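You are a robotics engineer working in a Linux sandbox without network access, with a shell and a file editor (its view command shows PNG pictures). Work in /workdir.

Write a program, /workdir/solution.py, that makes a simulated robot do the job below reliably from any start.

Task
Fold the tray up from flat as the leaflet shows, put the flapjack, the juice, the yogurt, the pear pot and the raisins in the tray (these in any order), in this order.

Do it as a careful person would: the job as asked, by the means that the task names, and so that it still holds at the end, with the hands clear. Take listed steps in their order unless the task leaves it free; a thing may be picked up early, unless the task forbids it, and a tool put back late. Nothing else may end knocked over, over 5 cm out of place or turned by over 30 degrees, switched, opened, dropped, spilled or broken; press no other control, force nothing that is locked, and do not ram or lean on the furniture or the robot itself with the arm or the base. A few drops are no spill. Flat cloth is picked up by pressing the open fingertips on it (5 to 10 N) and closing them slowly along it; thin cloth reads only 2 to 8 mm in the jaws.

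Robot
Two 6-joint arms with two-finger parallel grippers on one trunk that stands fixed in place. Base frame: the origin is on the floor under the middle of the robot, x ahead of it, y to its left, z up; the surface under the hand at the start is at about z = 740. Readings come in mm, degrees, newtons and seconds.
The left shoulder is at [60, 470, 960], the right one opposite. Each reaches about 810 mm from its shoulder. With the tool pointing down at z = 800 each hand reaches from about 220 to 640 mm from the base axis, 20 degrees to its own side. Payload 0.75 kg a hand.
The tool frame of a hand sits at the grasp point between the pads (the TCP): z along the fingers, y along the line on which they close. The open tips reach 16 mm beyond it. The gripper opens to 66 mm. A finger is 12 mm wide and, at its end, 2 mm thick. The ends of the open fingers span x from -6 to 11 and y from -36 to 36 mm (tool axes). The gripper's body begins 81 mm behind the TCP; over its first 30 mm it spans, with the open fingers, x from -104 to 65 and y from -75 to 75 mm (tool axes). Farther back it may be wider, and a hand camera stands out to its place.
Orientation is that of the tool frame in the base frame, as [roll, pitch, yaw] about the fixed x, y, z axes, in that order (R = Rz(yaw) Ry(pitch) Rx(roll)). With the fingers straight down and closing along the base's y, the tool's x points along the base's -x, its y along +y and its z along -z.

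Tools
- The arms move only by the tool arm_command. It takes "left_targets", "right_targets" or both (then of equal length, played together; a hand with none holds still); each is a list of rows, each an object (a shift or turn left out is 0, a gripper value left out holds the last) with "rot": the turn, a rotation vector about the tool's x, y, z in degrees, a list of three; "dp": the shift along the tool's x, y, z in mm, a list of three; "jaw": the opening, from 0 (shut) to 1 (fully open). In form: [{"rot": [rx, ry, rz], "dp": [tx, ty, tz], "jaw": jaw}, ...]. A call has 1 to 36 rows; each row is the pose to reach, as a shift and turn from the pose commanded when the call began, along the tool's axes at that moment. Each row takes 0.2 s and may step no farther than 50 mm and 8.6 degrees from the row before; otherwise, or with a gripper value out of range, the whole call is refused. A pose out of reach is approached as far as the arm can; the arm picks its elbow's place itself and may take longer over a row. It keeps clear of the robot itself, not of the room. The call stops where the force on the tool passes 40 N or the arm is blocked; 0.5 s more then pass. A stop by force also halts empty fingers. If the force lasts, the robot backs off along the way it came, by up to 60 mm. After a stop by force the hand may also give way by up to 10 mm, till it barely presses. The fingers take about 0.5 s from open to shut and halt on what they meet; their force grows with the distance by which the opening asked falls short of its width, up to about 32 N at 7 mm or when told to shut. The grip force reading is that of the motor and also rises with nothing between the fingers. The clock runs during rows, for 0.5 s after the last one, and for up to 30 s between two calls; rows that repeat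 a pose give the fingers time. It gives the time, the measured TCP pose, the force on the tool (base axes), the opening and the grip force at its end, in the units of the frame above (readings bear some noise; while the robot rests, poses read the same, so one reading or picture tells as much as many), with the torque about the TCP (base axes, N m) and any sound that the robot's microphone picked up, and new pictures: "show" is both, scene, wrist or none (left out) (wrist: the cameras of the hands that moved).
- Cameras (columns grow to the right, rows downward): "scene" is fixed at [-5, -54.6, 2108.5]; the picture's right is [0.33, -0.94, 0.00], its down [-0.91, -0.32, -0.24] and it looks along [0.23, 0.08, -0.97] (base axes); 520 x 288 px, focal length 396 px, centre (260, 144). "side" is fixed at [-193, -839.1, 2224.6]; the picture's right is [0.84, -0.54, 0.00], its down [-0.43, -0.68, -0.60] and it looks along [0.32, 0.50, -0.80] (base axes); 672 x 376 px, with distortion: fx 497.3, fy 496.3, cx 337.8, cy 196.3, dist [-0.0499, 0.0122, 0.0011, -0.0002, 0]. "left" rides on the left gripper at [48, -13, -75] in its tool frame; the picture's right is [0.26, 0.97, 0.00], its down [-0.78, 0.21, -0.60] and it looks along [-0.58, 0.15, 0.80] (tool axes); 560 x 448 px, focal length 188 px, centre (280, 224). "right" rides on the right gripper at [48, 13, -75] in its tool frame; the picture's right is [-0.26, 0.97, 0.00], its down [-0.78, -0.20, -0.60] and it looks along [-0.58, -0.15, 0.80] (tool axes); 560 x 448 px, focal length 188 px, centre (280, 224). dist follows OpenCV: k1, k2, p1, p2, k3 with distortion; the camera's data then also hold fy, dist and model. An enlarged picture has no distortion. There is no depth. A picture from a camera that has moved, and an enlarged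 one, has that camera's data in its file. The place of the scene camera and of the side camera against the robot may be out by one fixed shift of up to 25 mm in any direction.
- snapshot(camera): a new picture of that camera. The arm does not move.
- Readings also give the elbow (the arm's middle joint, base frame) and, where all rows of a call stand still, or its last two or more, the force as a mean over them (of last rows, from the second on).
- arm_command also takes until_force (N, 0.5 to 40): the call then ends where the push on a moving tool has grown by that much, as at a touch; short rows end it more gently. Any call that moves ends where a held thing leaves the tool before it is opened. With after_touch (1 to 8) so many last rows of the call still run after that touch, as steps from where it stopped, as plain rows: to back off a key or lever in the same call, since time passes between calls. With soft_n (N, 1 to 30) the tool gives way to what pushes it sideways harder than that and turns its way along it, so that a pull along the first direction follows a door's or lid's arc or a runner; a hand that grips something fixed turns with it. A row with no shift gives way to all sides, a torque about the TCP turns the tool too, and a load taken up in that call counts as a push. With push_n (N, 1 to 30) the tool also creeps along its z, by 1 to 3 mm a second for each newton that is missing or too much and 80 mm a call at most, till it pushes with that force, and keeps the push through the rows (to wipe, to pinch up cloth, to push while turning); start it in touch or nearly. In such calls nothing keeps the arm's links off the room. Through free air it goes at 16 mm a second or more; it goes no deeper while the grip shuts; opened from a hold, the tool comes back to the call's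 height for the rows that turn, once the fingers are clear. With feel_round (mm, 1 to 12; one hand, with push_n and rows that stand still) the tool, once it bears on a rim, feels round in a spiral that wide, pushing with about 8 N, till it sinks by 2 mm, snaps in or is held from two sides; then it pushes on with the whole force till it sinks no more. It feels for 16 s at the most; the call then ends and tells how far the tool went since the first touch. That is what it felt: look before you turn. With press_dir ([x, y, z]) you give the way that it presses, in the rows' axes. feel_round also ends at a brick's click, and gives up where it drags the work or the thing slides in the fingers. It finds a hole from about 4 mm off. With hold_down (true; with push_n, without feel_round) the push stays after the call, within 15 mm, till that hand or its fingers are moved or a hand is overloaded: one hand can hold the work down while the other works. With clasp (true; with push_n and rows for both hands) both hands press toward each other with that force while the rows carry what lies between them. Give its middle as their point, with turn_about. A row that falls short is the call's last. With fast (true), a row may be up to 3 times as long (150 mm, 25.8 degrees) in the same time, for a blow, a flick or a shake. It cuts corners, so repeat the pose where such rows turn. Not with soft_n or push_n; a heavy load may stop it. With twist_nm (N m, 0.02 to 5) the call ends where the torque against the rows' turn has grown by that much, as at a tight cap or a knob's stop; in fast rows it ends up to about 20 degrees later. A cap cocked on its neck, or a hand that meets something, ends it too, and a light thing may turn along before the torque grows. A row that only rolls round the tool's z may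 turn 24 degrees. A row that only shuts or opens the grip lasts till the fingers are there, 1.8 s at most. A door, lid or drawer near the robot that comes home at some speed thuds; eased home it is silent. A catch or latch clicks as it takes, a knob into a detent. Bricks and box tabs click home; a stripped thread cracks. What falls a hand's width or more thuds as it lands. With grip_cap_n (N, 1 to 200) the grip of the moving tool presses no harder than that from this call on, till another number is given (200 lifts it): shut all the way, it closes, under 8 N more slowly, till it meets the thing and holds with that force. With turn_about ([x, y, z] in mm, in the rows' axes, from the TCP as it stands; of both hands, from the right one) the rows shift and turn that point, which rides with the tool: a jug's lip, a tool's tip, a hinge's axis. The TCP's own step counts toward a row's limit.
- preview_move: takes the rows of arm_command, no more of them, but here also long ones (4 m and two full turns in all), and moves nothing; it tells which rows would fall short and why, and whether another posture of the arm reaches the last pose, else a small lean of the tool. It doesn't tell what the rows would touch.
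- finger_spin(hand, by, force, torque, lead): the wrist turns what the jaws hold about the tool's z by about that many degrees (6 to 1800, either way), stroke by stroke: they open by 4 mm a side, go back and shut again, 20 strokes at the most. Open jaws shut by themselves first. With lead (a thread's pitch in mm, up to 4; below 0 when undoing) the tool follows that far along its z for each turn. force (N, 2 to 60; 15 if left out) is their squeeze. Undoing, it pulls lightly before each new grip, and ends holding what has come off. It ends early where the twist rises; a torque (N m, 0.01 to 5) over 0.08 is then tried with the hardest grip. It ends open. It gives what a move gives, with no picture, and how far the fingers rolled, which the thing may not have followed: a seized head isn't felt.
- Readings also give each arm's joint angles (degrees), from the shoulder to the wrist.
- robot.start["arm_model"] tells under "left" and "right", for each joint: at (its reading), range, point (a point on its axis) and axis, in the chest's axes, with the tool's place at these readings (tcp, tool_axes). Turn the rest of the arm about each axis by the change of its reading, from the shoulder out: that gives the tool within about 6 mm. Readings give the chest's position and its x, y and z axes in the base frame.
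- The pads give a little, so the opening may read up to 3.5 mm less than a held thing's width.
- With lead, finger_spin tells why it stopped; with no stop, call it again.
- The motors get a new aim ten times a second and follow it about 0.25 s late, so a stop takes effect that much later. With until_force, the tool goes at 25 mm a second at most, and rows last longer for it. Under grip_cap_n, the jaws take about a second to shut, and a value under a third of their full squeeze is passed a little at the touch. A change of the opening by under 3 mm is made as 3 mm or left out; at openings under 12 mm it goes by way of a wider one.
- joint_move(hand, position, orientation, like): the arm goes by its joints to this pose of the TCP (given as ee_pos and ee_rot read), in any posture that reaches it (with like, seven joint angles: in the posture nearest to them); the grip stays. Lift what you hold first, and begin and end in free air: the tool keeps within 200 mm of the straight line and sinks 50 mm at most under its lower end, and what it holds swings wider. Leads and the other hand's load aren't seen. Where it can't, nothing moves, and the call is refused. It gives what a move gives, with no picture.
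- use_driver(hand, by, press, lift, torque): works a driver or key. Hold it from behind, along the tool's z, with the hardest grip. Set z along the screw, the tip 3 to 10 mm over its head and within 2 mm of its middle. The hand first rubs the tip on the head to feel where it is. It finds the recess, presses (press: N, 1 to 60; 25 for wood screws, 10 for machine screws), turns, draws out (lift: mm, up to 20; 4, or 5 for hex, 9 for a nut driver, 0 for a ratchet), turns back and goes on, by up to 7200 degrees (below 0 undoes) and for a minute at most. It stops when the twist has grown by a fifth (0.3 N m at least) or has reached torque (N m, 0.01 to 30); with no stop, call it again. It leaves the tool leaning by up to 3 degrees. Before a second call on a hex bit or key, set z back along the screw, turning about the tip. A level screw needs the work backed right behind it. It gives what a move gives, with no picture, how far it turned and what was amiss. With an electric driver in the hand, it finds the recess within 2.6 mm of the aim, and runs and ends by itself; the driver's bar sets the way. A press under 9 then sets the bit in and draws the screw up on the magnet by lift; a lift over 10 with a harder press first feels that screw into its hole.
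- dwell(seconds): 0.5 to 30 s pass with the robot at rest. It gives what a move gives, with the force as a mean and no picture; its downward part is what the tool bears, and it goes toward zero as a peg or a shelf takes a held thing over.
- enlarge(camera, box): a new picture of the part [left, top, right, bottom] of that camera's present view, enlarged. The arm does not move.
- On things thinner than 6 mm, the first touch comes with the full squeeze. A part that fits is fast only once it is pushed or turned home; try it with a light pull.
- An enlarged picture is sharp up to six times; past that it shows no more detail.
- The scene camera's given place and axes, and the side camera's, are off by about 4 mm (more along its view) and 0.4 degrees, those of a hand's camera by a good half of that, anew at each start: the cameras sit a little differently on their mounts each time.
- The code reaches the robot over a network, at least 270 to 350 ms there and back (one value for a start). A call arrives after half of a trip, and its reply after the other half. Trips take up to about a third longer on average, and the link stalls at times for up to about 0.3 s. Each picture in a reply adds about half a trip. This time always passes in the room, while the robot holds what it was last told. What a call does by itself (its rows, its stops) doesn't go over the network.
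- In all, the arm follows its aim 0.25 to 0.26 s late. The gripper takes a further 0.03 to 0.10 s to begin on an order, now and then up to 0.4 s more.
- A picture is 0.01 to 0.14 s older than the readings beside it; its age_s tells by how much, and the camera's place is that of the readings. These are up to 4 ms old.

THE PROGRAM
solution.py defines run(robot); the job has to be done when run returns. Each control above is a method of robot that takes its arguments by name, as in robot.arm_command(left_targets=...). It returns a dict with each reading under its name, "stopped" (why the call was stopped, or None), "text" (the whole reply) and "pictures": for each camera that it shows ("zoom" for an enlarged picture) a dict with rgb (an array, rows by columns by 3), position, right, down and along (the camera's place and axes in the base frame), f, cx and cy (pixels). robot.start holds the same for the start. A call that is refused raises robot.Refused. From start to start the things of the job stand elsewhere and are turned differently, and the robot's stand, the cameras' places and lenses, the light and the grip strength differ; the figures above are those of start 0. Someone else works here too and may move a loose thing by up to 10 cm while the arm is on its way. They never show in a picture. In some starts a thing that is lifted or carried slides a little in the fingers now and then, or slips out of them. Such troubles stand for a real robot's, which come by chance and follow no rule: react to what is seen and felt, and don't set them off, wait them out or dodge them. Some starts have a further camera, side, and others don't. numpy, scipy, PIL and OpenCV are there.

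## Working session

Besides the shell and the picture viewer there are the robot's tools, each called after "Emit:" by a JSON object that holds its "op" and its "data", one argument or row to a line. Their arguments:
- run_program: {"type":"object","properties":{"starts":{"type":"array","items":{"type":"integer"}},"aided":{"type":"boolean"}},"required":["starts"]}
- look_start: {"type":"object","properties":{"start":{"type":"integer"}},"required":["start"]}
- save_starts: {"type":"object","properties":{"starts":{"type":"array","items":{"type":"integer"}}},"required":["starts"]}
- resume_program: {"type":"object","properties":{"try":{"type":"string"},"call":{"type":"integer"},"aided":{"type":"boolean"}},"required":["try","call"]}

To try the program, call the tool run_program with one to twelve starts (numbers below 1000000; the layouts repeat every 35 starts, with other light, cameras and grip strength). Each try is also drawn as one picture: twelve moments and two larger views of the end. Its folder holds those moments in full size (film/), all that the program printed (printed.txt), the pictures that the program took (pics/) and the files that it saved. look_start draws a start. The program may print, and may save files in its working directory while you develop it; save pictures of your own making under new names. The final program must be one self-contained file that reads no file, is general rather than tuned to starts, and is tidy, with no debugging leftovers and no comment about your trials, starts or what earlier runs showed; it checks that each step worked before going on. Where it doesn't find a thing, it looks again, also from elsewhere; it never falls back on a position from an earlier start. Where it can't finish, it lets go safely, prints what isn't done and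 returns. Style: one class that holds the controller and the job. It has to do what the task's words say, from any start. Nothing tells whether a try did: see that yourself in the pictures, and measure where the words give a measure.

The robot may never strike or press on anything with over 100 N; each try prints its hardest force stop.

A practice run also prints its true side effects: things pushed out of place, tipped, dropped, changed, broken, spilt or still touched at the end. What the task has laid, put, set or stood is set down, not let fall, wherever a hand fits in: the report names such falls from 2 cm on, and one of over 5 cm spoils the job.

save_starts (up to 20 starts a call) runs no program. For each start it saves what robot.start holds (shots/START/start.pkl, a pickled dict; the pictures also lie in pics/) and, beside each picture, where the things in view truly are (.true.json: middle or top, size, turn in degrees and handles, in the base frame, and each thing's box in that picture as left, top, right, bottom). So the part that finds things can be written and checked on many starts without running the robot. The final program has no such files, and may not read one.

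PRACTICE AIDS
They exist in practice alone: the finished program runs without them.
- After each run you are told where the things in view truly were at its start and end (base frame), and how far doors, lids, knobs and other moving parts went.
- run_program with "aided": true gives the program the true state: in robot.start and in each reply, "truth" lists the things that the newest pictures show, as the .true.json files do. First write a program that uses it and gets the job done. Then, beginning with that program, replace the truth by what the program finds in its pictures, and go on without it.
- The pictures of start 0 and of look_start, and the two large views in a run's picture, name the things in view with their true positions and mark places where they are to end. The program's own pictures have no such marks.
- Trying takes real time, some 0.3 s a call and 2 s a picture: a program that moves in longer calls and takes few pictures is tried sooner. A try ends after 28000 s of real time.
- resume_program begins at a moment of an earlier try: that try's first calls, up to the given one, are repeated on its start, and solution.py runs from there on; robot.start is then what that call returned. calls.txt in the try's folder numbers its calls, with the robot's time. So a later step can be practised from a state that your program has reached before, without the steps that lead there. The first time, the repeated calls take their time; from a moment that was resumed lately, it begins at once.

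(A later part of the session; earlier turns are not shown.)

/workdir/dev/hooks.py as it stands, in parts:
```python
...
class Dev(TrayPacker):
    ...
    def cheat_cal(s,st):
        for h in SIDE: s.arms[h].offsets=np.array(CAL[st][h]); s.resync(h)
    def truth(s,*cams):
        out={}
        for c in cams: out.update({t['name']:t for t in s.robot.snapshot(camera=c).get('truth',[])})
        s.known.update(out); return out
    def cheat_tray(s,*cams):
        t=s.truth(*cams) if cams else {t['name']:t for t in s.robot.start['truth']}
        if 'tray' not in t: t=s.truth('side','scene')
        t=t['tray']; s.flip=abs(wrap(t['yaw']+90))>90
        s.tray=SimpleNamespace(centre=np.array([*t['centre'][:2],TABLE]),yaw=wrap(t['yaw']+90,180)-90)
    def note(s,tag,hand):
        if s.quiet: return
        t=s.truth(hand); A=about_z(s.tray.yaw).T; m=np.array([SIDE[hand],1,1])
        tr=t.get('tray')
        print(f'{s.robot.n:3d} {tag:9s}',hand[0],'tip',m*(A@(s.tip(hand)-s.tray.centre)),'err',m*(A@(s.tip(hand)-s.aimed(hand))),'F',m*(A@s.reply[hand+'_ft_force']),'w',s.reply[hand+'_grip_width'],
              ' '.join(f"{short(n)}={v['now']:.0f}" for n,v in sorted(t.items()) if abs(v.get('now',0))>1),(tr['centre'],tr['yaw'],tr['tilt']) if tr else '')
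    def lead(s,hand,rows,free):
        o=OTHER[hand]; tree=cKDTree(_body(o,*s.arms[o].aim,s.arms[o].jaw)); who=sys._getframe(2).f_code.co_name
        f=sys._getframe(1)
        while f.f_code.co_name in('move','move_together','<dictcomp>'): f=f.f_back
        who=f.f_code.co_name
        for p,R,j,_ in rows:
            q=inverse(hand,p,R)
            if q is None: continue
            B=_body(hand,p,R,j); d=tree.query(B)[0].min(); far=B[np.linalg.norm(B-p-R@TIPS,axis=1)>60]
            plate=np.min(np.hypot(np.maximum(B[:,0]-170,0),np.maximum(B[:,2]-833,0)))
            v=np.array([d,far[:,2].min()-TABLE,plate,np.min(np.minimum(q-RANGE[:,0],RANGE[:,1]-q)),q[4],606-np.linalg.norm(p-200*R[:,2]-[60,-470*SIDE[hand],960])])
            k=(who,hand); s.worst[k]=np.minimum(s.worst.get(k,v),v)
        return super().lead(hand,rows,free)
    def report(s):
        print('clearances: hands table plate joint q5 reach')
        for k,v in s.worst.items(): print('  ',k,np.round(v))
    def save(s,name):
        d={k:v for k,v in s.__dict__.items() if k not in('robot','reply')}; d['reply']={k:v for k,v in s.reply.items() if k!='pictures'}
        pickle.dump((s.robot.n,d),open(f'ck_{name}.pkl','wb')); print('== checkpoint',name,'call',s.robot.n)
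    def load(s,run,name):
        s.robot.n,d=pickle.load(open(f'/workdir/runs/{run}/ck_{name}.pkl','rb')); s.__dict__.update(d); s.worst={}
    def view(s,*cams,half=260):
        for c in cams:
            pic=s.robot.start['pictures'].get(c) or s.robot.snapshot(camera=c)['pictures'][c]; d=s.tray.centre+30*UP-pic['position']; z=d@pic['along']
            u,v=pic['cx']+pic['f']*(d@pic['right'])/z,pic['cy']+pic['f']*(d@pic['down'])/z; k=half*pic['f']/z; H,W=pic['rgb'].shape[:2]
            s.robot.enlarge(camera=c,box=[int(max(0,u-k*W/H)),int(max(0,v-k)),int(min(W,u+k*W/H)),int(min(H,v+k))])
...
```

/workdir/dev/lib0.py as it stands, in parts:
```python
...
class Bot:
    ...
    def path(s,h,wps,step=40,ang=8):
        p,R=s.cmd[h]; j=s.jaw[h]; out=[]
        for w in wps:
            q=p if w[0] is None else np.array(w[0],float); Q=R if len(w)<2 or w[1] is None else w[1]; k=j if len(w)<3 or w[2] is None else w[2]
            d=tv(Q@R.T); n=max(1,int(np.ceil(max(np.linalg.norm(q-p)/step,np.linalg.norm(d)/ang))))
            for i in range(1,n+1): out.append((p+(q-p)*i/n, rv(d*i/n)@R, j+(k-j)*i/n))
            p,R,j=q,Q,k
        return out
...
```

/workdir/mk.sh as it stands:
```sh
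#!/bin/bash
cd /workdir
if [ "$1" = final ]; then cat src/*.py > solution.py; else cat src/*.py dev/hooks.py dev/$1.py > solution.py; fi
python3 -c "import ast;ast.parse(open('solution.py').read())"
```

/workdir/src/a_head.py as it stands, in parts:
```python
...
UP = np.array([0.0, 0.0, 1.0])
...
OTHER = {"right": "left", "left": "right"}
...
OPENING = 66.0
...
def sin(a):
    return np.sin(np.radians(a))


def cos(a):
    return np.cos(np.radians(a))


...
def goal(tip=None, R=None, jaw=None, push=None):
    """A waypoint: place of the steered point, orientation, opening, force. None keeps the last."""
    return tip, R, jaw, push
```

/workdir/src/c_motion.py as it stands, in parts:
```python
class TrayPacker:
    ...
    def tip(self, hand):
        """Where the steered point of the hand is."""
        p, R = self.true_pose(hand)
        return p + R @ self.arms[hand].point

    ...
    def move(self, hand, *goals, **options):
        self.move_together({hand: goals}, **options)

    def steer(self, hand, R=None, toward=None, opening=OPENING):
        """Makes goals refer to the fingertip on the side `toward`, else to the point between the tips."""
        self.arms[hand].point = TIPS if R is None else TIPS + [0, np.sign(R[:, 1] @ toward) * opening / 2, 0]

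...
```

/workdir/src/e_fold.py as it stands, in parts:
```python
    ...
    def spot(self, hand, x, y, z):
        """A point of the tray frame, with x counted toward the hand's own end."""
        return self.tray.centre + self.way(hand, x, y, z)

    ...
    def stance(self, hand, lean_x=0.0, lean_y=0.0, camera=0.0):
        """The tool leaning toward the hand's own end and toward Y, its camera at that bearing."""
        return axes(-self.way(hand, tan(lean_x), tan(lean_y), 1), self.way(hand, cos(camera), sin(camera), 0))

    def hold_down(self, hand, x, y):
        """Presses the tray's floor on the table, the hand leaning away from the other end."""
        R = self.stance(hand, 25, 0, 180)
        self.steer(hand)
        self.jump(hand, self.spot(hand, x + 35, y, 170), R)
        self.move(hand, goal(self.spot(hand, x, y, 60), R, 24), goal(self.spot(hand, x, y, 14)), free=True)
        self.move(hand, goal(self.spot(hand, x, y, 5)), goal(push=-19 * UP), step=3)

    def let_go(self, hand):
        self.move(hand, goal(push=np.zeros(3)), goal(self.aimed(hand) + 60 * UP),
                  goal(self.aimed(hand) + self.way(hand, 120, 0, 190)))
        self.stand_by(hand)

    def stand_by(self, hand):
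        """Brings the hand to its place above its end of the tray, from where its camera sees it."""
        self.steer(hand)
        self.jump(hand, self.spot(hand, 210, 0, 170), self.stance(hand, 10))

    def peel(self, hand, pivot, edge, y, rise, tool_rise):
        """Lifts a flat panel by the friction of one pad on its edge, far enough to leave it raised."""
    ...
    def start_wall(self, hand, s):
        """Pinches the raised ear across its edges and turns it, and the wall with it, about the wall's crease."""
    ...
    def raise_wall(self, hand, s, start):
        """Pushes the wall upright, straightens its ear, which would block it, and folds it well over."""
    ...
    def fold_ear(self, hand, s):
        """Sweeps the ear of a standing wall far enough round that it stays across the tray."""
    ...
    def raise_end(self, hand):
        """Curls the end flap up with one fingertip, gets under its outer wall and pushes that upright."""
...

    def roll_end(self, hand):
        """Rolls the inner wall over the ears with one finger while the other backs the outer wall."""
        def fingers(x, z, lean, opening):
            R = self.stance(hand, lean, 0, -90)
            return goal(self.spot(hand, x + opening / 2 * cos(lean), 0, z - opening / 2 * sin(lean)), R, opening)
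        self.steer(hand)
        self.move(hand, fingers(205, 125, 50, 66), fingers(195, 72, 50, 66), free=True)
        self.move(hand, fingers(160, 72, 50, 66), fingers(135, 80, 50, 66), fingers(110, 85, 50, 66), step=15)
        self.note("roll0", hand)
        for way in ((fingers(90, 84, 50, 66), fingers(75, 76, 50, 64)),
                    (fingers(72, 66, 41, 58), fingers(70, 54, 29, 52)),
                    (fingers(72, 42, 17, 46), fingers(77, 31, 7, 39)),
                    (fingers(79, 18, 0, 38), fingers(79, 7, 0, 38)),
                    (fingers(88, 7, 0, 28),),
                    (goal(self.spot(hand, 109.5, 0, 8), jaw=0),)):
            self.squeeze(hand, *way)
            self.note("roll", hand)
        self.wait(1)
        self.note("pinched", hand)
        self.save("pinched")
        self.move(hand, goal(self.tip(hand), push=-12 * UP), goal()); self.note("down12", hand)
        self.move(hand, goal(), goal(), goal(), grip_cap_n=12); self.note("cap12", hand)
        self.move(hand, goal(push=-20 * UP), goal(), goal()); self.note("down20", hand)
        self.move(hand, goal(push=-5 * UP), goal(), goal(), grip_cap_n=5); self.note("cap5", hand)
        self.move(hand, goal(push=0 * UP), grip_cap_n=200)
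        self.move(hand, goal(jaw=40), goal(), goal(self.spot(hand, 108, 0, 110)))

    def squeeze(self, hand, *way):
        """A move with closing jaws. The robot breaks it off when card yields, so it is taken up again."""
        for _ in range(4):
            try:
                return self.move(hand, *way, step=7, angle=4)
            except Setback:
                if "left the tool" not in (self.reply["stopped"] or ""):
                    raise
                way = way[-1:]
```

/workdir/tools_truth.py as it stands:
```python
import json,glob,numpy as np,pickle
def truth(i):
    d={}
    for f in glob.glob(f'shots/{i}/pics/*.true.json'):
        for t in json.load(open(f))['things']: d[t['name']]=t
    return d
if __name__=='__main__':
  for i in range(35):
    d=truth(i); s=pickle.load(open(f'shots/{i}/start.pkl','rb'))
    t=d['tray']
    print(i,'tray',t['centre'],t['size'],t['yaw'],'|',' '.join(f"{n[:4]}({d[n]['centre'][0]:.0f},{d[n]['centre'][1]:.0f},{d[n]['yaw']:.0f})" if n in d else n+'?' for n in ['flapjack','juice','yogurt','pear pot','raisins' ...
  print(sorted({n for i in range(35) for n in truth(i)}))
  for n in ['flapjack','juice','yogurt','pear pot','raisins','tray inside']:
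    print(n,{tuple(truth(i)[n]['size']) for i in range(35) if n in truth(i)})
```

```bash
cd /workdir && python3 - <<'EOF'
s=open('src/e_fold.py').read()
a=s.index('    def roll_end(self, hand):')
s=s[:a]+'''    def roll_end(self, hand):
        """Rolls the inner wall over the ears with one finger, then pinches it shut and bears down on it."""
        def finger(x, z, lean, opening=OPENING):
            R = self.stance(hand, lean, 0, -90)
            return goal(self.spot(hand, x + opening / 2 * cos(lean), 0, z - opening / 2 * sin(lean)), R, opening)
        self.steer(hand)
        self.move(hand, finger(205, 125, 50), finger(195, 72, 50), free=True)
        self.move(hand, finger(160, 72, 50), finger(135, 80, 50), finger(110, 85, 50), step=15)
        self.move(hand, finger(90, 84, 50), finger(75, 76, 50), finger(72, 66, 41), finger(70, 54, 29),
                  finger(72, 42, 17), finger(77, 31, 7), finger(80, 18, 0, 60), finger(82, 8, 0, 55), step=7, angle=4)
        self.note("low", hand)
        self.squeeze(hand, goal(self.spot(hand, 109.8, 0, 8), jaw=0), goal(), goal())
        self.note("pinched", hand)
        self.move(hand, goal(self.tip(hand), push=-24 * UP), goal(), goal(), goal(push=-3 * UP))
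        self.note("down", hand)
        self.move(hand, goal(jaw=40), goal(), goal(push=np.zeros(3)), goal(self.spot(hand, 108, 0, 80)))
        self.note("off", hand)

    def press_top(self, hand):
        """Presses on the rolled wall so that its tabs go right down into their slots."""
        self.steer(hand)
        self.move(hand, goal(self.spot(hand, 109, 0, 85), self.stance(hand), OPENING), goal(self.spot(hand, 109, 0, 68)), free=True)
        self.move(hand, goal(self.spot(hand, 109, 0, 57)), goal(push=-20 * UP), *[goal()] * 6, step=3)
        self.note("pressed", hand)
        self.move(hand, goal(push=np.zeros(3)), goal(self.spot(hand, 109, 0, 100)))

    def squeeze(self, hand, *way):
        """A move with closing jaws. The robot breaks it off when card yields, so it is taken up again."""
        for _ in range(4):
            try:
                return self.move(hand, *way, step=7, angle=4)
            except Setback:
                if "left the tool" not in (self.reply["stopped"] or ""):
                    raise
                self.move(OTHER[hand], goal(push=-19 * UP))
'''
open('src/e_fold.py','w').write(s)
EOF
cat > dev/f4.py <<'EOF'
def exp(j):
    j.load('034_start31','end'); h='right'
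    j.cheat_tray(h)
    j.roll_end(h); j.cheat_tray(h); j.press_top(h); j.stand_by(h); j.note('done',h); j.save('right_end')
    j.let_go('left'); j.cheat_tray(h); j.hold_down('right',30,0); h='left'; j.cheat_tray(h)
    j.peel(h,169.7,224.5,0,65,18); j.cheat_tray(h); j.raise_end(h); j.cheat_tray(h); j.save('left_up')
    j.roll_end(h); j.cheat_tray(h); j.press_top(h); j.stand_by(h); j.note('done',h); j.let_go('right'); j.save('folded')
    j.view('side','scene',half=170)
    print({n:v['now'] for n,v in j.truth('left','right','side').items() if 'now' in v})
EOF
./mk.sh f4
```

```text
(no output)
```

Emit:
{"op": "resume_program", "data": {
  "try": "034_start31",
  "call": 134,
  "aided": true
}}

```text
start 31: the program ran to its end; ended at 384 s after 49 calls; force stops 1, the hardest at 40 N; side effects: togo is still touched; picture: runs/044_start31/film.png
truly, at the start (base frame, mm): tray middle [396.0, -55.0, 741.0], turned -91.0 degrees; flapjack middle [475.0, -439.0, 751.0], turned 65.0 degrees; tray inside top [400.0, -55.0, 743.0], turned -91.0 degrees; juice middle [430.0, 334.0, 792.0], turned 59.0 degrees; yogurt middle [352.0, -473.0, 783.0], turned -104.0 degrees; pear pot middle [301.0, -353.0, 764.0], turned -169.0 degrees; raisins middle [366.0, 260.0, 776.0], turned 171.0 degrees; tray left outer wall middle [399.0, 85.0, 741.0], turned to 0.0 degrees (shut 90.0, open 0.0); tray right inner wall middle [392.0, -254.0, 741.0], turned to 0.0 degrees (shut 90.0, open 0.0); tray left front ear middle [297.0, 91.0, 741.0], turned to 0.0 degrees (shut 90.0, open 0.0); tray left wall top middle [399.0, 115.0, 741.0], turned to 0.0 degrees (shut 90.0, open 0.0); tray right wall top middle [392.0, -225.0, 741.0], turned to 0.0 degrees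 (shut 90.0, open 0.0); tray front wall middle [293.0, -53.0, 741.0], turned to 0.0 degrees (shut 90.0, open 0.0); tray left inner wall middle [400.0, 144.0, 741.0], turned to 0.0 degrees (shut 90.0, open 0.0); tray right outer wall middle [393.0, -195.0, 741.0], turned to 0.0 degrees (shut 90.0, open 0.0); tray right front ear middle [291.0, -198.0, 741.0], turned to 0.0 degrees (shut 90.0, open 0.0)
truly, at the end (base frame, mm): tray middle [385.0, -45.0, 741.0], turned -91.0 degrees; flapjack middle [475.0, -439.0, 751.0], turned 65.0 degrees; tray inside top [389.0, -45.0, 743.0], turned -91.0 degrees; juice middle [430.0, 334.0, 792.0], turned 59.0 degrees; yogurt middle [352.0, -473.0, 783.0], turned -104.0 degrees; raisins middle [372.0, 281.0, 752.0], turned 177.0 degrees; tray left inner wall middle [388.0, 113.0, 813.0], turned to 7.5 degrees (shut 90.0, open 0.0); tray left wall top middle [388.0, 104.0, 785.0], turned to 16.6 degrees (shut 90.0, open 0.0); tray right inner wall middle [383.0, -151.0, 768.0], turned to 88.4 degrees (shut 90.0, open 0.0); tray right outer wall middle [383.0, -159.0, 768.0], turned to 89.5 degrees (shut 90.0, open 0.0); tray right wall top middle [383.0, -155.0, 794.0], turned to 90.9 degrees (shut 90.0, open 0.0); tray right back ear middle [426.0, -156.0, 768.0], turned to 89.6 degrees (shut 90.0, open 0.0); tray right front ear middle [340.0, -154.0, 768.0], turned to 89.6 degrees (shut 90.0, open 0.0); tray back wall middle [463.0, -47.0, 768.0], turned to 87.5 degrees (shut 90.0, open 0.0); tray front wall middle [308.0, -44.0, 768.0], turned to 87.7 degrees (shut 90.0, open 0.0); tray left outer wall middle [388.0, 85.0, 762.0], turned to 49.6 degrees (shut 90.0, open 0.0)
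truly, parts that move: tray left outer wall turns from 90 (shut) to 0 (open) degrees: 0 at the start, 0 to 90.5 on the way, 49.6 at the end; tray right inner wall turns from 90 (shut) to 0 (open) degrees: 0 at the start, 0 to 109.1 on the way, 88.4 at the end; tray left front ear turns from 90 (shut) to 0 (open) degrees: 0 at the start, 0 to 90 on the way, 90 at the end; tray left wall top turns from 90 (shut) to 0 (open) degrees: 0 at the start, 0 to 38.2 on the way, 16.6 at the end; tray right wall top turns from 90 (shut) to 0 (open) degrees: 0 at the start, 0 to 97.6 on the way, 90.9 at the end; tray front wall turns from 90 (shut) to 0 (open) degrees: 0 at the start, 0 to 87.9 on the way, 87.7 at the end; tray left inner wall turns from 90 (shut) to 0 (open) degrees: 0 at the start, 0 to 20.9 on the way, 7.5 at the end; tray right outer wall turns from 90 (shut) to 0 (open) degrees: 0 at the start, 0 to 90.1 on the way, 89.5 at the end
bw=86 fw=86 lbe=80 lfe=82 rbe=90 rfe=90 riw=109 row=90 rwt=71 ([387.0, -41.0, 741.0], -91.0, 0)
   !! 142 heard: click, click
143 down      r tip [108.9  -0.1   5.2] err [ 0.1 -0.4 -0.9] F [ 3.6 -3.3 -9.8] w 8.5 bw=87 fw=87 lbe=80 lfe=82 rbe=90 rfe=90 riw=99 row=90 rwt=81 ([387.0, -41.0, 742.0], -91.0, 0)
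145 off       r tip [109.4  -1.4  77.2] err [ 1.4 -1.4 -2.8] F [-0.5  0.5 -2.4] w 40.6 bw=87 fw=87 lbe=80 lfe=82 rbe=90 rfe=90 riw=98 row=90 rwt=81 ([387.0, -41.0, 741.0], -91.0, 0)
149 pressed   r tip [110.   -0.3  55.2] err [ 1.  -0.3 -1.8] F [-4.3  4.9 28.5] w 64.2 bw=88 fw=88 lbe=80 lfe=82 rbe=90 rfe=90 riw=88 row=90 rwt=91 ([386.0, -41.0, 741.0], -91.0, 0)
152 done      r tip [210.3  -2.2 156.4] err [0. 0. 0.] F [-2.4  4.3 -0.5] w 64.5 bw=88 fw=88 lbe=80 lfe=82 riw=88 row=90 rwt=91 ([386.0, -41.0, 741.0], -91.0, 0)
== checkpoint right_end call 152
163 peel in   l tip [222.9   2.9   1.3] err [-1.6  2.9  3.3] F [ 9.5 -2.4 -1. ] w 65.1 lbe=80 rbe=90 rfe=90 riw=88 row=90 rwt=91 ([386.0, -45.0, 741.0], -91.0, 0)
165 peel up   l tip [198.6   2.5  49.2] err [ 4.4  2.5 -1.2] F [11.5 -4.4  7.2] w 64.9 lbe=80 lfe=82 liw=21 lwt=38 rbe=90 riw=88 row=90 rwt=91 ([386.0, -45.0, 741.0], -91.0, 0)
170 under     l tip [216.8   3.9  11.6] err [-3.2  3.9  6.6] F [ 4.4 -5.2 16.7] w 65.8 bw=88 liw=6 lwt=14 rbe=90 rfe=90 riw=88 row=90 rwt=91 ([386.0, -45.0, 741.0], -91.0, 0)
172 curled    l tip [171.1   2.   31.1] err [ 7.3  2.  -5.7] F [ 8.3 -3.4  2.1] w 66.0 lbe=80 lfe=82 liw=12 low=21 lwt=31 rbe=90 riw=88 row=90 rwt=91 ([386.0, -45.0, 741.0], -91.0, 0)
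174 low       l tip [188.1  -1.1   5. ] err [ 1.8 -1.1 -4.1] F [0.6 1.3 1.6] w 65.7 lbe=80 lfe=82 liw=9 low=9 lwt=20 rbe=90 riw=88 row=90 rwt=91 ([386.0, -45.0, 741.0], -91.0, 0)
176 under2    l tip [158.9   1.3  12. ] err [ 5.5  1.3 -7.3] F [ 7.  -3.3  1.7] w 66.0 lbe=81 lfe=82 liw=10 low=23 lwt=26 rbe=90 riw=88 row=90 rwt=91 ([386.0, -45.0, 741.0], -91.0, 0)
178 end up    l tip [114.6   1.8  36.1] err [ 3.9  1.8 -6. ] F [ 8.3 -5.3  3.1] w 66.0 lbe=90 lfe=90 liw=8 low=90 lwt=17 rbe=90 riw=88 row=90 rwt=91 ([386.0, -45.0, 741.0], -91.0, 0)
== checkpoint left_up call 181
   !! 183 stopped in row 2 (left hand): the force on the tool passed its limit at 40 N (the readings are from after the stop); the commanded pose is now the measured one
SETBACK a move ended early: stopped in row 2 (left hand): the force on the tool passed its limit at 40 N (the readings are from after the stop); the commanded pose is now the measured one
```

```bash
cd /workdir && cat runs/044_start31/printed.txt | cut -c1-260; cat dev/fake.py dev/t8.py dev/t6.py
```

```text
139 low       r tip [105.   -1.2   7.5] err [-4.5 -1.2 -0.5] F [ 1.3 -2.4  2.9] w 54.7 bw=86 fw=86 lbe=80 lfe=82 rbe=90 rfe=90 riw=49 row=88 rwt=98 ([386.0, -42.0, 741.0], -91.0, 0)
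141 pinched   r tip [108.8   0.3   6.2] err [-1.   0.3 -1.8] F [ 7.8 -5.5 10.8] w 8.5 bw=86 fw=86 lbe=80 lfe=82 rbe=90 rfe=90 riw=109 row=90 rwt=71 ([387.0, -41.0, 741.0], -91.0, 0)
   !! 142 heard: click, click
143 down      r tip [108.9  -0.1   5.2] err [ 0.1 -0.4 -0.9] F [ 3.6 -3.3 -9.8] w 8.5 bw=87 fw=87 lbe=80 lfe=82 rbe=90 rfe=90 riw=99 row=90 rwt=81 ([387.0, -41.0, 742.0], -91.0, 0)
145 off       r tip [109.4  -1.4  77.2] err [ 1.4 -1.4 -2.8] F [-0.5  0.5 -2.4] w 40.6 bw=87 fw=87 lbe=80 lfe=82 rbe=90 rfe=90 riw=98 row=90 rwt=81 ([387.0, -41.0, 741.0], -91.0, 0)
149 pressed   r tip [110.   -0.3  55.2] err [ 1.  -0.3 -1.8] F [-4.3  4.9 28.5] w 64.2 bw=88 fw=88 lbe=80 lfe=82 rbe=90 rfe=90 riw=88 row=90 rwt=91 ([386.0, -41.0, 741.0], -91.0, 0)
152 done      r tip [210.3  -2.2 156.4] err [0. 0. 0.] F [-2.4  4.3 -0.5] w 64.5 bw=88 fw=88 lbe=80 lfe=82 riw=88 row=90 rwt=91 ([386.0, -41.0, 741.0], -91.0, 0)
== checkpoint right_end call 152
163 peel in   l tip [222.9   2.9   1.3] err [-1.6  2.9  3.3] F [ 9.5 -2.4 -1. ] w 65.1 lbe=80 rbe=90 rfe=90 riw=88 row=90 rwt=91 ([386.0, -45.0, 741.0], -91.0, 0)
165 peel up   l tip [198.6   2.5  49.2] err [ 4.4  2.5 -1.2] F [11.5 -4.4  7.2] w 64.9 lbe=80 lfe=82 liw=21 lwt=38 rbe=90 riw=88 row=90 rwt=91 ([386.0, -45.0, 741.0], -91.0, 0)
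170 under     l tip [216.8   3.9  11.6] err [-3.2  3.9  6.6] F [ 4.4 -5.2 16.7] w 65.8 bw=88 liw=6 lwt=14 rbe=90 rfe=90 riw=88 row=90 rwt=91 ([386.0, -45.0, 741.0], -91.0, 0)
172 curled    l tip [171.1   2.   31.1] err [ 7.3  2.  -5.7] F [ 8.3 -3.4  2.1] w 66.0 lbe=80 lfe=82 liw=12 low=21 lwt=31 rbe=90 riw=88 row=90 rwt=91 ([386.0, -45.0, 741.0], -91.0, 0)
174 low       l tip [188.1  -1.1   5. ] err [ 1.8 -1.1 -4.1] F [0.6 1.3 1.6] w 65.7 lbe=80 lfe=82 liw=9 low=9 lwt=20 rbe=90 riw=88 row=90 rwt=91 ([386.0, -45.0, 741.0], -91.0, 0)
176 under2    l tip [158.9   1.3  12. ] err [ 5.5  1.3 -7.3] F [ 7.  -3.3  1.7] w 66.0 lbe=81 lfe=82 liw=10 low=23 lwt=26 rbe=90 riw=88 row=90 rwt=91 ([386.0, -45.0, 741.0], -91.0, 0)
178 end up    l tip [114.6   1.8  36.1] err [ 3.9  1.8 -6. ] F [ 8.3 -5.3  3.1] w 66.0 lbe=90 lfe=90 liw=8 low=90 lwt=17 rbe=90 riw=88 row=90 rwt=91 ([386.0, -45.0, 741.0], -91.0, 0)
== checkpoint left_up call 181
   !! 183 stopped in row 2 (left hand): the force on the tool passed its limit at 40 N (the readings are from after the stop); the commanded pose is now the measured one
SETBACK a move ended early: stopped in row 2 (left hand): the force on the tool passed its limit at 40 N (the readings are from after the stop); the commanded pose is now the measured one
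import os,sys; os.environ['FAKE']='1'
import numpy as np, pickle
sys.path.insert(0,'/workdir'); os.chdir('/tmp')
import solution as S
from scipy.spatial.transform import Rotation
class Fake:
    class Refused(Exception): pass
    def __init__(s):
        s.start=pickle.load(open('/workdir/shots/31/start.pkl','rb')); s.st=dict(s.start); s.st['text']=''
        s.T=[dict(name='tray',centre=[float(os.environ.get('X',395)),float(os.environ.get('Y',-45)),741],yaw=float(os.environ.get('A',-90)),tilt=0)]; s.start['truth']=s.T; s.t=0
    def put(s,h,p,R): s.st[h+'_ee_pos']=list(p); s.st[h+'_ee_rot']=list(Rotation.from_matrix(R).as_euler('xyz',degrees=True))
    def joint_move(s,hand,position,orientation,like): s.put(hand,position,Rotation.from_euler('xyz',orientation,degrees=True).as_matrix()); s.cmd=getattr(s,'cmd',{}); s.cmd[hand]=(np.array(position),Rotation.from_euler('xyz',orientation,degrees=True).as_matrix()); s.t+=3; return dict(s.st)
    def arm_command(s,**kw):
        for h in('left','right'):
            if h+'_targets' in kw:
                r=kw[h+'_targets'][-1]; p,R=s.cmd[h]; s.cmd[h]=(p+R@r['dp'],R@S.turn(r['rot'])); s.put(h,*s.cmd[h]); n=len(kw[h+'_targets'])
        s.t+=.2*n+.9; return dict(s.st)
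    def dwell(s,seconds): s.t+=seconds; return dict(s.st)
    def snapshot(s,camera): return dict(truth=s.T,pictures=s.start['pictures'],text='')
    def enlarge(s,**k): return {}
S.Dev.quiet=True; f=Fake(); S.run(f); print('time',f.t)
exec(open('dev/lib0.py').read()); exec(open('dev/lib2.py').read())
np.set_printoptions(precision=2)
def grav(h,q):
    def U(q):
        sg=1 if h=='right' else -1
        R=Rz(sg*q[0])@Ry(q[1]); e=R@[59.6,0,300]; R=R@Ry(q[2]); w=e+R@[0,0,300.]; R=R@Rz(sg*q[3])@Ry(q[4])@Rz(sg*q[5])
        return 9.81e-3*(0.8*0.65*e[2]+0.75*(e[2]+0.5*(w[2]-e[2]))+1.0*(w+R@[-10,0,85.])[2])
    return np.array([(U(q+0.01*np.eye(6)[i])-U(q))/np.radians(0.01) for i in range(6)])
for st in (31,4):
    d=pickle.load(open(f'runs/011_start{st}/fr.pkl','rb'))
    for h in ('left','right'):
        rows=[]
        for a,e in zip(d,d[1:]):
            a=a[h]; e=e[h]
            if e['short']: continue
            q=ik(h,*e['pose']); q0=ik(h,*a['pose']); qs=[a['qs'][-1]]+list(e['qs'])
            rows.append((qs[-1]-q,np.sign(qs[-1]-qs[-2]),np.abs(q-q0),grav(h,q),np.abs(qs[-1]-qs[-2]),np.sign(q-q0)))
        E,D,Mv,G,V,D2=[np.array(x) for x in zip(*rows)]
        print(st,h)
        for j in range(6):
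            ok=(Mv[:,j]>0.25)&(D[:,j]==D2[:,j])&(V[:,j]>0.15)
            A=np.c_[D[ok,j],np.ones(ok.sum())]; x=np.linalg.lstsq(A,E[ok,j],rcond=None)[0]; r1=np.std(A@x-E[ok,j])
            g=G[ok,j]-G[ok,j].mean()
            A=np.c_[A,g,D[ok,j]*g,D[ok,j]*np.minimum(V[ok,j],4)]; y=np.linalg.lstsq(A,E[ok,j],rcond=None)[0]
            print('  J',j+1,ok.sum(),x,round(r1,3),'|',y,round(np.std(A@y-E[ok,j]),3),'G',G[ok,j].mean().round(2),G[ok,j].std().round(2))
import sys
exec(open('dev/lib0.py').read()); exec(open('dev/lib2.py').read())
np.set_printoptions(precision=2)
for f in sys.argv[1:]:
    L=pickle.load(open(f,'rb'))
    for h in ('left','right'):
        last=None
        for e in L:
            q=ik(h,e[h+'_ee_pos'],rpy(e[h+'_ee_rot'])); c=ik(h,*e['cmd'][h])
            F=np.r_[e[h+'_ft_force'],e[h+'_wrist_torque']]
            if np.linalg.norm(F[:3])>7 and (last is None or np.abs(q-last).max()>0.05):
                print(h[0],'dq',q-c,'tau',jac(h,q).T@F,'F',F)
            last=q
```

View /workdir/runs/044_start31/film.png

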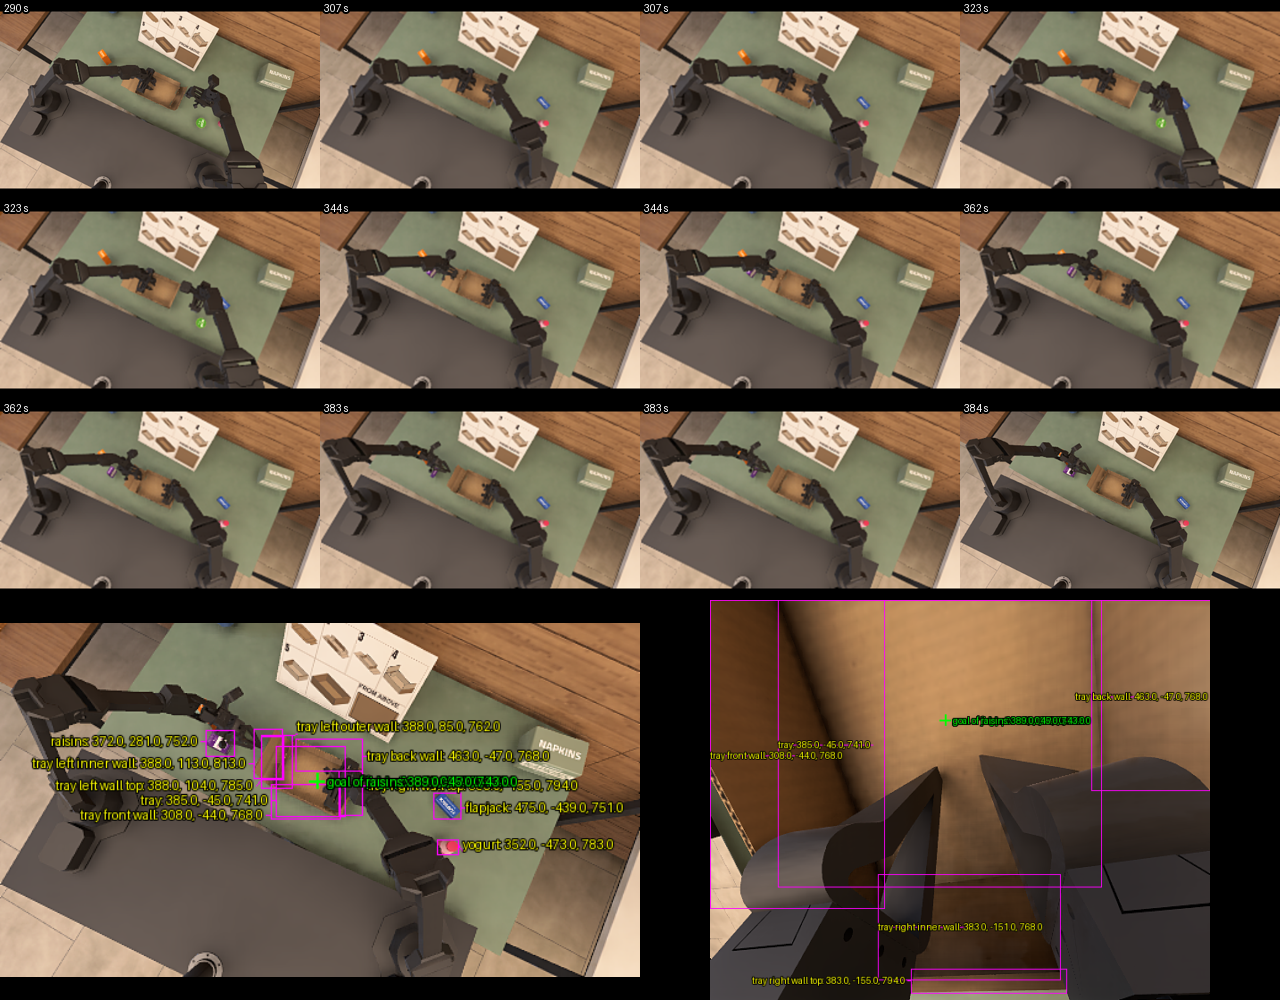

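```bash
cd /workdir && python3 - <<'EOF'
s=open('dev/hooks.py').read()
s=s.replace("            k=(who,hand); s.worst[k]","            if os.environ.get('FAKE'): s.__dict__.setdefault('swept',[]).append(B)\n            k=(who,hand); s.worst[k]")
s=s.replace("        for k,v in s.worst.items(): print('  ',k,np.round(v))","        for k,v in s.worst.items(): print('  ',k,np.round(v))\n        np.save('/tmp/swept.npy',np.vstack(s.swept))")
open('dev/hooks.py','w').write(s)
EOF
cat > dev/f5.py <<'EOF'
def exp(j):
    j.cheat_cal(31); j.cheat_tray(); h='right'
    j.stand_by(h)
    for s in (1,-1):
        j.hold_down('left',5,-20*s)
        j.peel(h,110,182.5,97*s,45,30); j.start_wall(h,s); j.raise_wall(h,s,20); j.stand_by(h)
        if s==1: j.let_go('left')
    for s in (1,-1): j.fold_ear(h,s)
    j.stand_by(h); j.let_go('left'); j.hold_down('right',30,0); h='left'
    for s in (1,-1): j.fold_ear(h,s)
    j.peel(h,169.7,224.5,0,65,18); j.raise_end(h); j.roll_end(h); j.press_top(h)
    j.stand_by(h); j.let_go('right'); j.hold_down('left',30,0); h='right'
    j.peel(h,169.7,224.5,0,65,18); j.raise_end(h); j.roll_end(h); j.press_top(h)
EOF
./mk.sh f5; python3 dev/fake.py | tail -32; cat > dev/sweep.py <<'EOF'
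import numpy as np,sys
sys.path.insert(0,'/workdir')
P=np.load('/tmp/swept.npy'); xs=np.arange(180,720,30); ys=np.arange(570,-661,-30)
print('   y\\x',*[f'{x:4d}' for x in xs])
for y in ys:
    row=[]
    for x in xs:
        m=(np.abs(P[:,0]-x)<=15)&(np.abs(P[:,1]-y)<=15)
        z=P[m,2].min()-740 if m.any() else 999
        row.append(f'{z:4.0f}' if z<150 else '   .')
    print(f'{y:6d}',*row)
EOF
python3 dev/sweep.py; python3 tools_truth.py | cut -c1-200
```

```text
clearances: hands table plate joint q5 reach
   ('hold_down', 'left') [150.  41. 129.  14.  39.  58.]
   ('peel', 'right') [46. 30. 66.  8. 31. 23.]
   ('start_wall', 'right') [28. 12. 47. 18. 25. 38.]
   ('raise_wall', 'right') [52. 30. 30.  8. 14. 59.]
   ('let_go', 'left') [166.  41. 129.  14.  39.  57.]
   ('fold_ear', 'right') [ 48.  79.  40.  28.  23. 106.]
   ('hold_down', 'right') [173.  41. 149.  30.  33. 154.]
   ('fold_ear', 'left') [61. 79. 40. 20. 26. 63.]
   ('peel', 'left') [ 74.  30. 141.  23.  44.  76.]
   ('raise_end', 'left') [ 63.  27. 163.  32.  33. 102.]
   ('roll_end', 'left') [ 42.  30. 163.  20.  33.  72.]
   ('squeeze', 'left') [ 44.  66. 163.  21.  61.  79.]
   ('press_top', 'left') [ 48.  90. 159.  25.  67.  69.]
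   ('let_go', 'right') [185.  41. 149.  30.  33. 154.]
   ('raise_end', 'right') [ 63.  27. 163.  41.  33. 162.]
   ('roll_end', 'right') [ 42.  30. 163.  31.  34. 137.]
   ('squeeze', 'right') [ 44.  66. 163.  32.  50. 144.]
   ('press_top', 'right') [ 48.  90. 159.  37.  56. 134.]
time 349.1000000000001
   y\x  180  210  240  270  300  330  360  390  420  450  480  510  540  570  600  630  660  690
   570    .    .    .    .    .    .    .    .    .    .    .    .    .    .    .    .    .    .
   540    .    .    .    .    .    .    .    .    .    .    .    .    .    .    .    .    .    .
   510    .    .    .    .    .    .    .    .    .    .    .    .    .    .    .    .    .    .
   480    .    .    .    .    .    .    .    .    .    .    .    .    .    .    .    .    .    .
   450    .    .    .    .    .    .    .    .    .    .    .    .    .    .    .    .    .    .
   420    .    .    .    .    .    .    .    .    .    .    .    .    .    .    .    .    .    .
   390    .    .    .    .    .    .    .    .    .    .    .    .    .    .    .    .    .    .
   360    .    .    .    .    .    .    .    .    .    .    .    .    .    .    .    .    .    .
   330    .    .    .    .    .    .  133  116  116    .    .    .    .    .    .    .    .    .
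   300    .    .    .    .    .    .   83   47   47  119  119  119    .    .    .    .    .    .
   270    .    .    .    .    .  121   41   41   41  108  108  108    .    .    .    .    .    .
   240    .    .    .    .    .  103   35   30   30  108  108  108    .    .    .    .    .    .
   210    .    .  102   93   93   93   35   10   14   93   93   93    .    .    .    .    .    .
   180    .  135   93   93   98   93   41   -2   14   93   93   93  123  123    .    .    .    .
   150    .  112   79   58   51   51   44    6   18   51   51   51   64  112  112    .    .    .
   120    .  118   86   30   30   30   30    2   19   30   30   30   58  118  118    .    .    .
    90    .    .    .   34   43   34   30    8   18   30   69   34   69    .    .    .    .    .
    60    .    .    .  115  115   44   30    8   18   37   87  115    .    .    .    .    .    .
    30    .    .    .  125   78   48   30    8   18   30   78  125    .    .    .    .    .    .
     0    .    .    .    .   82   35   15    3    3   28   82    .    .    .    .    .    .    .
   -30    .    .    .    .   95   42    3    3    3   15   95    .    .    .    .    .    .    .
   -60    .    .    .   84   84   84   25    5    5  106   84   84    .    .    .    .    .    .
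   -90    .    .  129   56   56   56   15    3    3   65   56   56  135  135  135    .    .    .
  -120    .   56    7    8   32   17   26    8   18   17   17    8    7   40  136    .    .    .
  -150    .   57    4    4    2   14   22    8   18   14    2    2    4   35   87    .    .    .
  -180    .   50   13    4    2   -0    7    8   10    2   -0    2    4   36   80    .    .    .
  -210    .   96   13    4    4   -1    7    2    9    2   -1    4    4   62  118    .    .    .
  -240    .  112   79   22   -2   38   44    6   18   51   -2   -2   64  112  112    .    .    .
  -270    .  135   93   38   38   38   41   -2   14   86   38   38  123  123    .    .    .    .
  -300    .    .  102   93   93   93   35   10   14   93   93   93    .    .    .    .    .    .
  -330    .    .    .    .    .  103   35   30   30  108  108  108    .    .    .    .    .    .
  -360    .    .    .    .    .  121   41   41   41  108  108  108    .    .    .    .    .    .
  -390    .    .    .    .    .    .   83   47   47  119  119  119    .    .    .    .    .    .
  -420    .    .    .    .    .    .  133  116  116    .    .    .    .    .    .    .    .    .
  -450    .    .    .    .    .    .    .    .    .    .    .    .    .    .    .    .    .    .
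  -480    .    .    .    .    .    .    .    .    .    .    .    .    .    .    .    .    .    .
  -510    .    .    .    .    .    .    .    .    .    .    .    .    .    .    .    .    .    .
  -540    .    .    .    .    .    .    .    .    .    .    .    .    .    .    .    .    .    .
  -570    .    .    .    .    .    .    .    .    .    .    .    .    .    .    .    .    .    .
  -600    .    .    .    .    .    .    .    .    .    .    .    .    .    .    .    .    .    .
  -630    .    .    .    .    .    .    .    .    .    .    .    .    .    .    .    .    .    .
  -660    .    .    .    .    .    .    .    .    .    .    .    .    .    .    .    .    .    .
0 tray [395.0, -49.0, 741.0] [226.0, 153.0, 3.0] -124.0 | flap(586,-163,88) juic(325,346,179) yogu(283,-332,152) pear(494,-319,117) rais(524,276,59) ['scene', 'right', 'left', 'side'] [  -5.  -55. 210
1 tray [399.0, -75.0, 741.0] [226.0, 153.0, 3.0] -62.0 | flap(432,-434,78) juic(460,288,140) yogu(666,-229,173) pear(323,-331,-133) rais(444,427,57) ['scene', 'right', 'left', 'side'] [ 155.  -31. 183
2 tray [395.0, -61.0, 741.0] [226.0, 153.0, 3.0] 97.0 | flap(547,-313,25) juic(374,277,-137) yogu(382,-321,-11) pear(268,-413,18) rais(218,156,-76) ['scene', 'right', 'left', 'side'] [  88. -132. 1687
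3 tray [478.0, -33.0, 741.0] [226.0, 153.0, 3.0] 85.0 | flap(598,-297,-132) juic(630,300,-84) yogu(706,-280,161) pear(446,-354,-98) rais(599,230,-77) ['scene', 'right', 'left', 'side'] [ 618.  223. 18
4 tray [399.0, 8.0, 741.0] [226.0, 153.0, 3.0] -87.0 | flap(351,-295,160) juic(362,314,-126) yogu(421,-471,13) pear(466,-293,93) rais(253,297,-20) ['scene', 'right', 'left', 'side'] [ 208. -333. 1707.
5 tray [327.0, -17.0, 741.0] [226.0, 153.0, 3.0] 116.0 | flap(391,-387,-19) juic(474,324,-51) yogu(297,-251,-6) pear(543,-258,-171) rais(379,352,166) ['scene', 'right', 'left', 'side'] [ 508.  142. 21
6 tray [443.0, 39.0, 741.0] [226.0, 153.0, 3.0] 114.0 | flap(592,-248,30) juic(400,371,-29) yogu(706,-302,65) pear(402,-343,-86) rais(562,336,-74) ['scene', 'right', 'left', 'side'] [ 232.  -69. 1896.
7 tray [423.0, -91.0, 741.0] [226.0, 153.0, 3.0] 72.0 | flap(472,-526,-112) juic(259,2,63) yogu(494,-342,45) pear(297,-388,-168) rais(246,323,156) ['scene', 'right', 'left', 'side'] [  83.  -88. 1775.
8 tray [475.0, -3.0, 741.0] [226.0, 153.0, 3.0] -95.0 | flap(619,-372,-35) juic(363,219,77) yogu(607,-282,-3) pear(489,-328,-107) rais(471,314,115) ['scene', 'right', 'left', 'side'] [  62. -237. 1845
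9 tray [331.0, -100.0, 741.0] [226.0, 153.0, 3.0] 95.0 | flap(598,-344,9) juic(283,174,173) yogu(336,-348,49) pear(424,-430,-29) rais(500,271,-16) ['scene', 'right', 'left', 'side'] [ 264.  -26. 2097.
10 tray [332.0, -153.0, 741.0] [226.0, 153.0, 3.0] -71.0 | flap(410,-604,141) juic(473,258,-134) yogu(235,-479,126) pear(358,-448,140) rais(380,284,-159) ['scene', 'right', 'left', 'side'] [ 338. -357
11 tray [281.0, -92.0, 741.0] [226.0, 153.0, 3.0] -105.0 | flap(446,-327,150) juic(417,224,81) yogu(295,-381,-62) pear(423,-514,51) rais(338,216,-173) ['scene', 'right', 'left', 'side'] [-110.  -13. 2
12 tray [372.0, -11.0, 741.0] [226.0, 153.0, 3.0] -86.0 | flap(521,-274,59) juic(460,353,61) yogu(543,-3,-131) pear(437,-279,-81) rais(302,339,8) ['scene', 'right', 'left', 'side'] [ 193.  -90. 1754.]
13 tray [483.0, -32.0, 741.0] [226.0, 153.0, 3.0] -88.0 | flap(406,-369,130) juic(372,257,19) yogu(612,-283,-141) pear(333,-54,161) rais(631,182,12) ['scene', 'right', 'left', 'side'] [ 505.  -55. 177
14 tray [407.0, -75.0, 741.0] [226.0, 153.0, 3.0] 75.0 | flap(542,-423,-111) juic(407,271,146) yogu(424,-357,31) pear(505,-327,62) rais(335,229,23) ['scene', 'right', 'left', 'side'] [ 591.    0. 1744
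15 tray [326.0, -91.0, 741.0] [226.0, 153.0, 3.0] -94.0 | flap(516,-149,-21) juic(393,282,-75) yogu(266,-418,-125) pear(388,-432,-44) rais(208,176,-131) ['scene', 'right', 'left', 'side'] [  13. -131.
16 tray [460.0, -167.0, 741.0] [226.0, 153.0, 3.0] -96.0 | flap(638,-347,40) juic(474,314,172) yogu(616,-134,-76) pear(311,-385,154) rais(559,127,62) ['scene', 'right', 'left', 'side'] [ 151.   62. 17
17 tray [372.0, -16.0, 741.0] [226.0, 153.0, 3.0] 71.0 | flap(545,-374,-80) juic(459,252,32) yogu(430,-411,13) pear(311,-308,85) rais(232,223,-48) ['scene', 'right', 'left', 'side'] [ -13. -106. 2032.
18 tray [297.0, -120.0, 741.0] [226.0, 153.0, 3.0] -60.0 | flap(319,-422,-154) juic(482,217,-105) yogu(421,-480,32) pear(525,-228,-6) rais(518,18,20) ['scene', 'right', 'left', 'side'] [ 172. -228. 17
19 tray [448.0, -37.0, 741.0] [226.0, 153.0, 3.0] -94.0 | flap(368,-350,151) juic(297,285,-144) yogu(599,-158,28) pear(498,-467,61) rais(263,116,47) ['scene', 'right', 'left', 'side'] [ 296. -359. 175
20 tray [442.0, -29.0, 741.0] [226.0, 153.0, 3.0] -75.0 | flap(656,-207,21) juic(299,339,-116) yogu(344,-278,60) pear(607,-385,50) rais(501,314,-119) ['scene', 'right', 'left', 'side'] [  94. -406. 18
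21 tray [495.0, 23.0, 741.0] [226.0, 153.0, 3.0] -75.0 | flap(654,-282,-169) juic(393,293,-29) yogu(574,-377,99) pear(435,-371,51) rais(492,333,133) ['scene', 'right', 'left', 'side'] [ 284. -221. 175
22 tray [353.0, -89.0, 741.0] [226.0, 153.0, 3.0] -91.0 | flap(492,-375,-85) juic(315,308,17) yogu(609,-227,-33) pear(291,-379,122) rais(599,-131,11) ['scene', 'right', 'left', 'side'] [ 232.  -70. 17
23 tray [402.0, -79.0, 741.0] [226.0, 153.0, 3.0] 139.0 | flap(542,-415,174) juic(473,291,-93) yogu(330,-370,-162) pear(334,-514,-144) rais(327,307,113) ['scene', 'right', 'left', 'side'] [  73.  -79.
24 tray [436.0, -202.0, 741.0] [226.0, 153.0, 3.0] -90.0 | flap(611,-512,-115) juic(348,199,-65) yogu(592,-320,-169) pear(277,-439,44) rais(339,90,-152) ['scene', 'right', 'left', 'side'] [ 136. -114.
25 tray [432.0, -184.0, 741.0] [226.0, 153.0, 3.0] -74.0 | flap(586,-434,-108) juic(438,199,-11) yogu(535,-538,129) pear(388,-462,-121) rais(361,227,111) ['scene', 'right', 'left', 'side'] [ 112. -331
26 tray [312.0, 46.0, 741.0] [226.0, 153.0, 3.0] 121.0 | flap(462,-390,-115) juic(256,324,-117) yogu(373,-301,-154) pear(247,-363,123) rais(468,292,138) ['scene', 'right', 'left', 'side'] [ 106.   44.
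27 tray [409.0, -243.0, 741.0] [226.0, 153.0, 3.0] -57.0 | flap(380,-602,102) juic(230,170,-96) yogu(260,-460,-173) pear(370,-457,58) rais(356,271,121) ['scene', 'right', 'left', 'side'] [ 132. -220. 
28 tray [427.0, -76.0, 741.0] [226.0, 153.0, 3.0] -98.0 | flap(416,-440,-109) juic(307,143,-55) yogu(473,-553,-52) pear(626,-411,-124) rais(410,251,-27) ['scene', 'right', 'left', 'side'] [  92. -465.
29 tray [452.0, -85.0, 741.0] [226.0, 153.0, 3.0] -84.0 | flap(586,-369,67) juic(607,260,30) yogu(689,-225,-146) pear(366,-298,-88) rais(362,374,109) ['scene', 'right', 'left', 'side'] [ 203. -105. 18
30 tray [378.0, -102.0, 741.0] [226.0, 153.0, 3.0] -129.0 | flap(543,-347,-123) juic(311,243,73) yogu(369,-400,2) pear(284,-362,47) rais(397,166,-141) ['scene', 'right', 'left', 'side'] [  39. -141. 1
31 tray [396.0, -55.0, 741.0] [226.0, 153.0, 3.0] -91.0 | flap(475,-439,65) juic(430,334,59) yogu(352,-473,-104) pear(301,-353,-169) rais(366,260,171) ['scene', 'right', 'left', 'side'] [ 166. -151. 1
32 tray [285.0, -130.0, 741.0] [226.0, 153.0, 3.0] -73.0 | flap(539,-403,31) juic(392,244,32) yogu(213,-368,-95) pear(288,-408,90) rais(526,3,-126) ['scene', 'right', 'left', 'side'] [ 201.  126. 1900
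33 tray [290.0, 9.0, 741.0] [226.0, 153.0, 3.0] -99.0 | flap(495,-312,-114) juic(513,278,46) yogu(227,-267,-60) pear(569,-149,41) rais(398,282,-75) ['scene', 'right', 'left', 'side'] [  69.   -8. 1723
34 tray [351.0, -39.0, 741.0] [226.0, 153.0, 3.0] 74.0 | flap(409,-350,-175) juic(550,323,-14) yogu(509,-356,-141) pear(501,-273,12) rais(483,254,94) ['scene', 'right', 'left', 'side'] [  71.   -8. 20
['disposables pack', 'flapjack', 'juice', 'leaflet', 'pear pot', 'raisins', 'tray', 'tray back wall', 'tray front wall', 'tray inside', 'tray left back ear', 'tray left front ear', 'tray left inner wa
flapjack {(80.0, 36.0, 22.0)}
juice {(48.0, 38.0, 105.0)}
yogurt {(42.0, 42.0, 86.0)}
pear pot {(56.0, 56.0, 48.0)}
raisins {(52.0, 24.0, 72.0)}
tray inside {(182.0, 126.0)}
```

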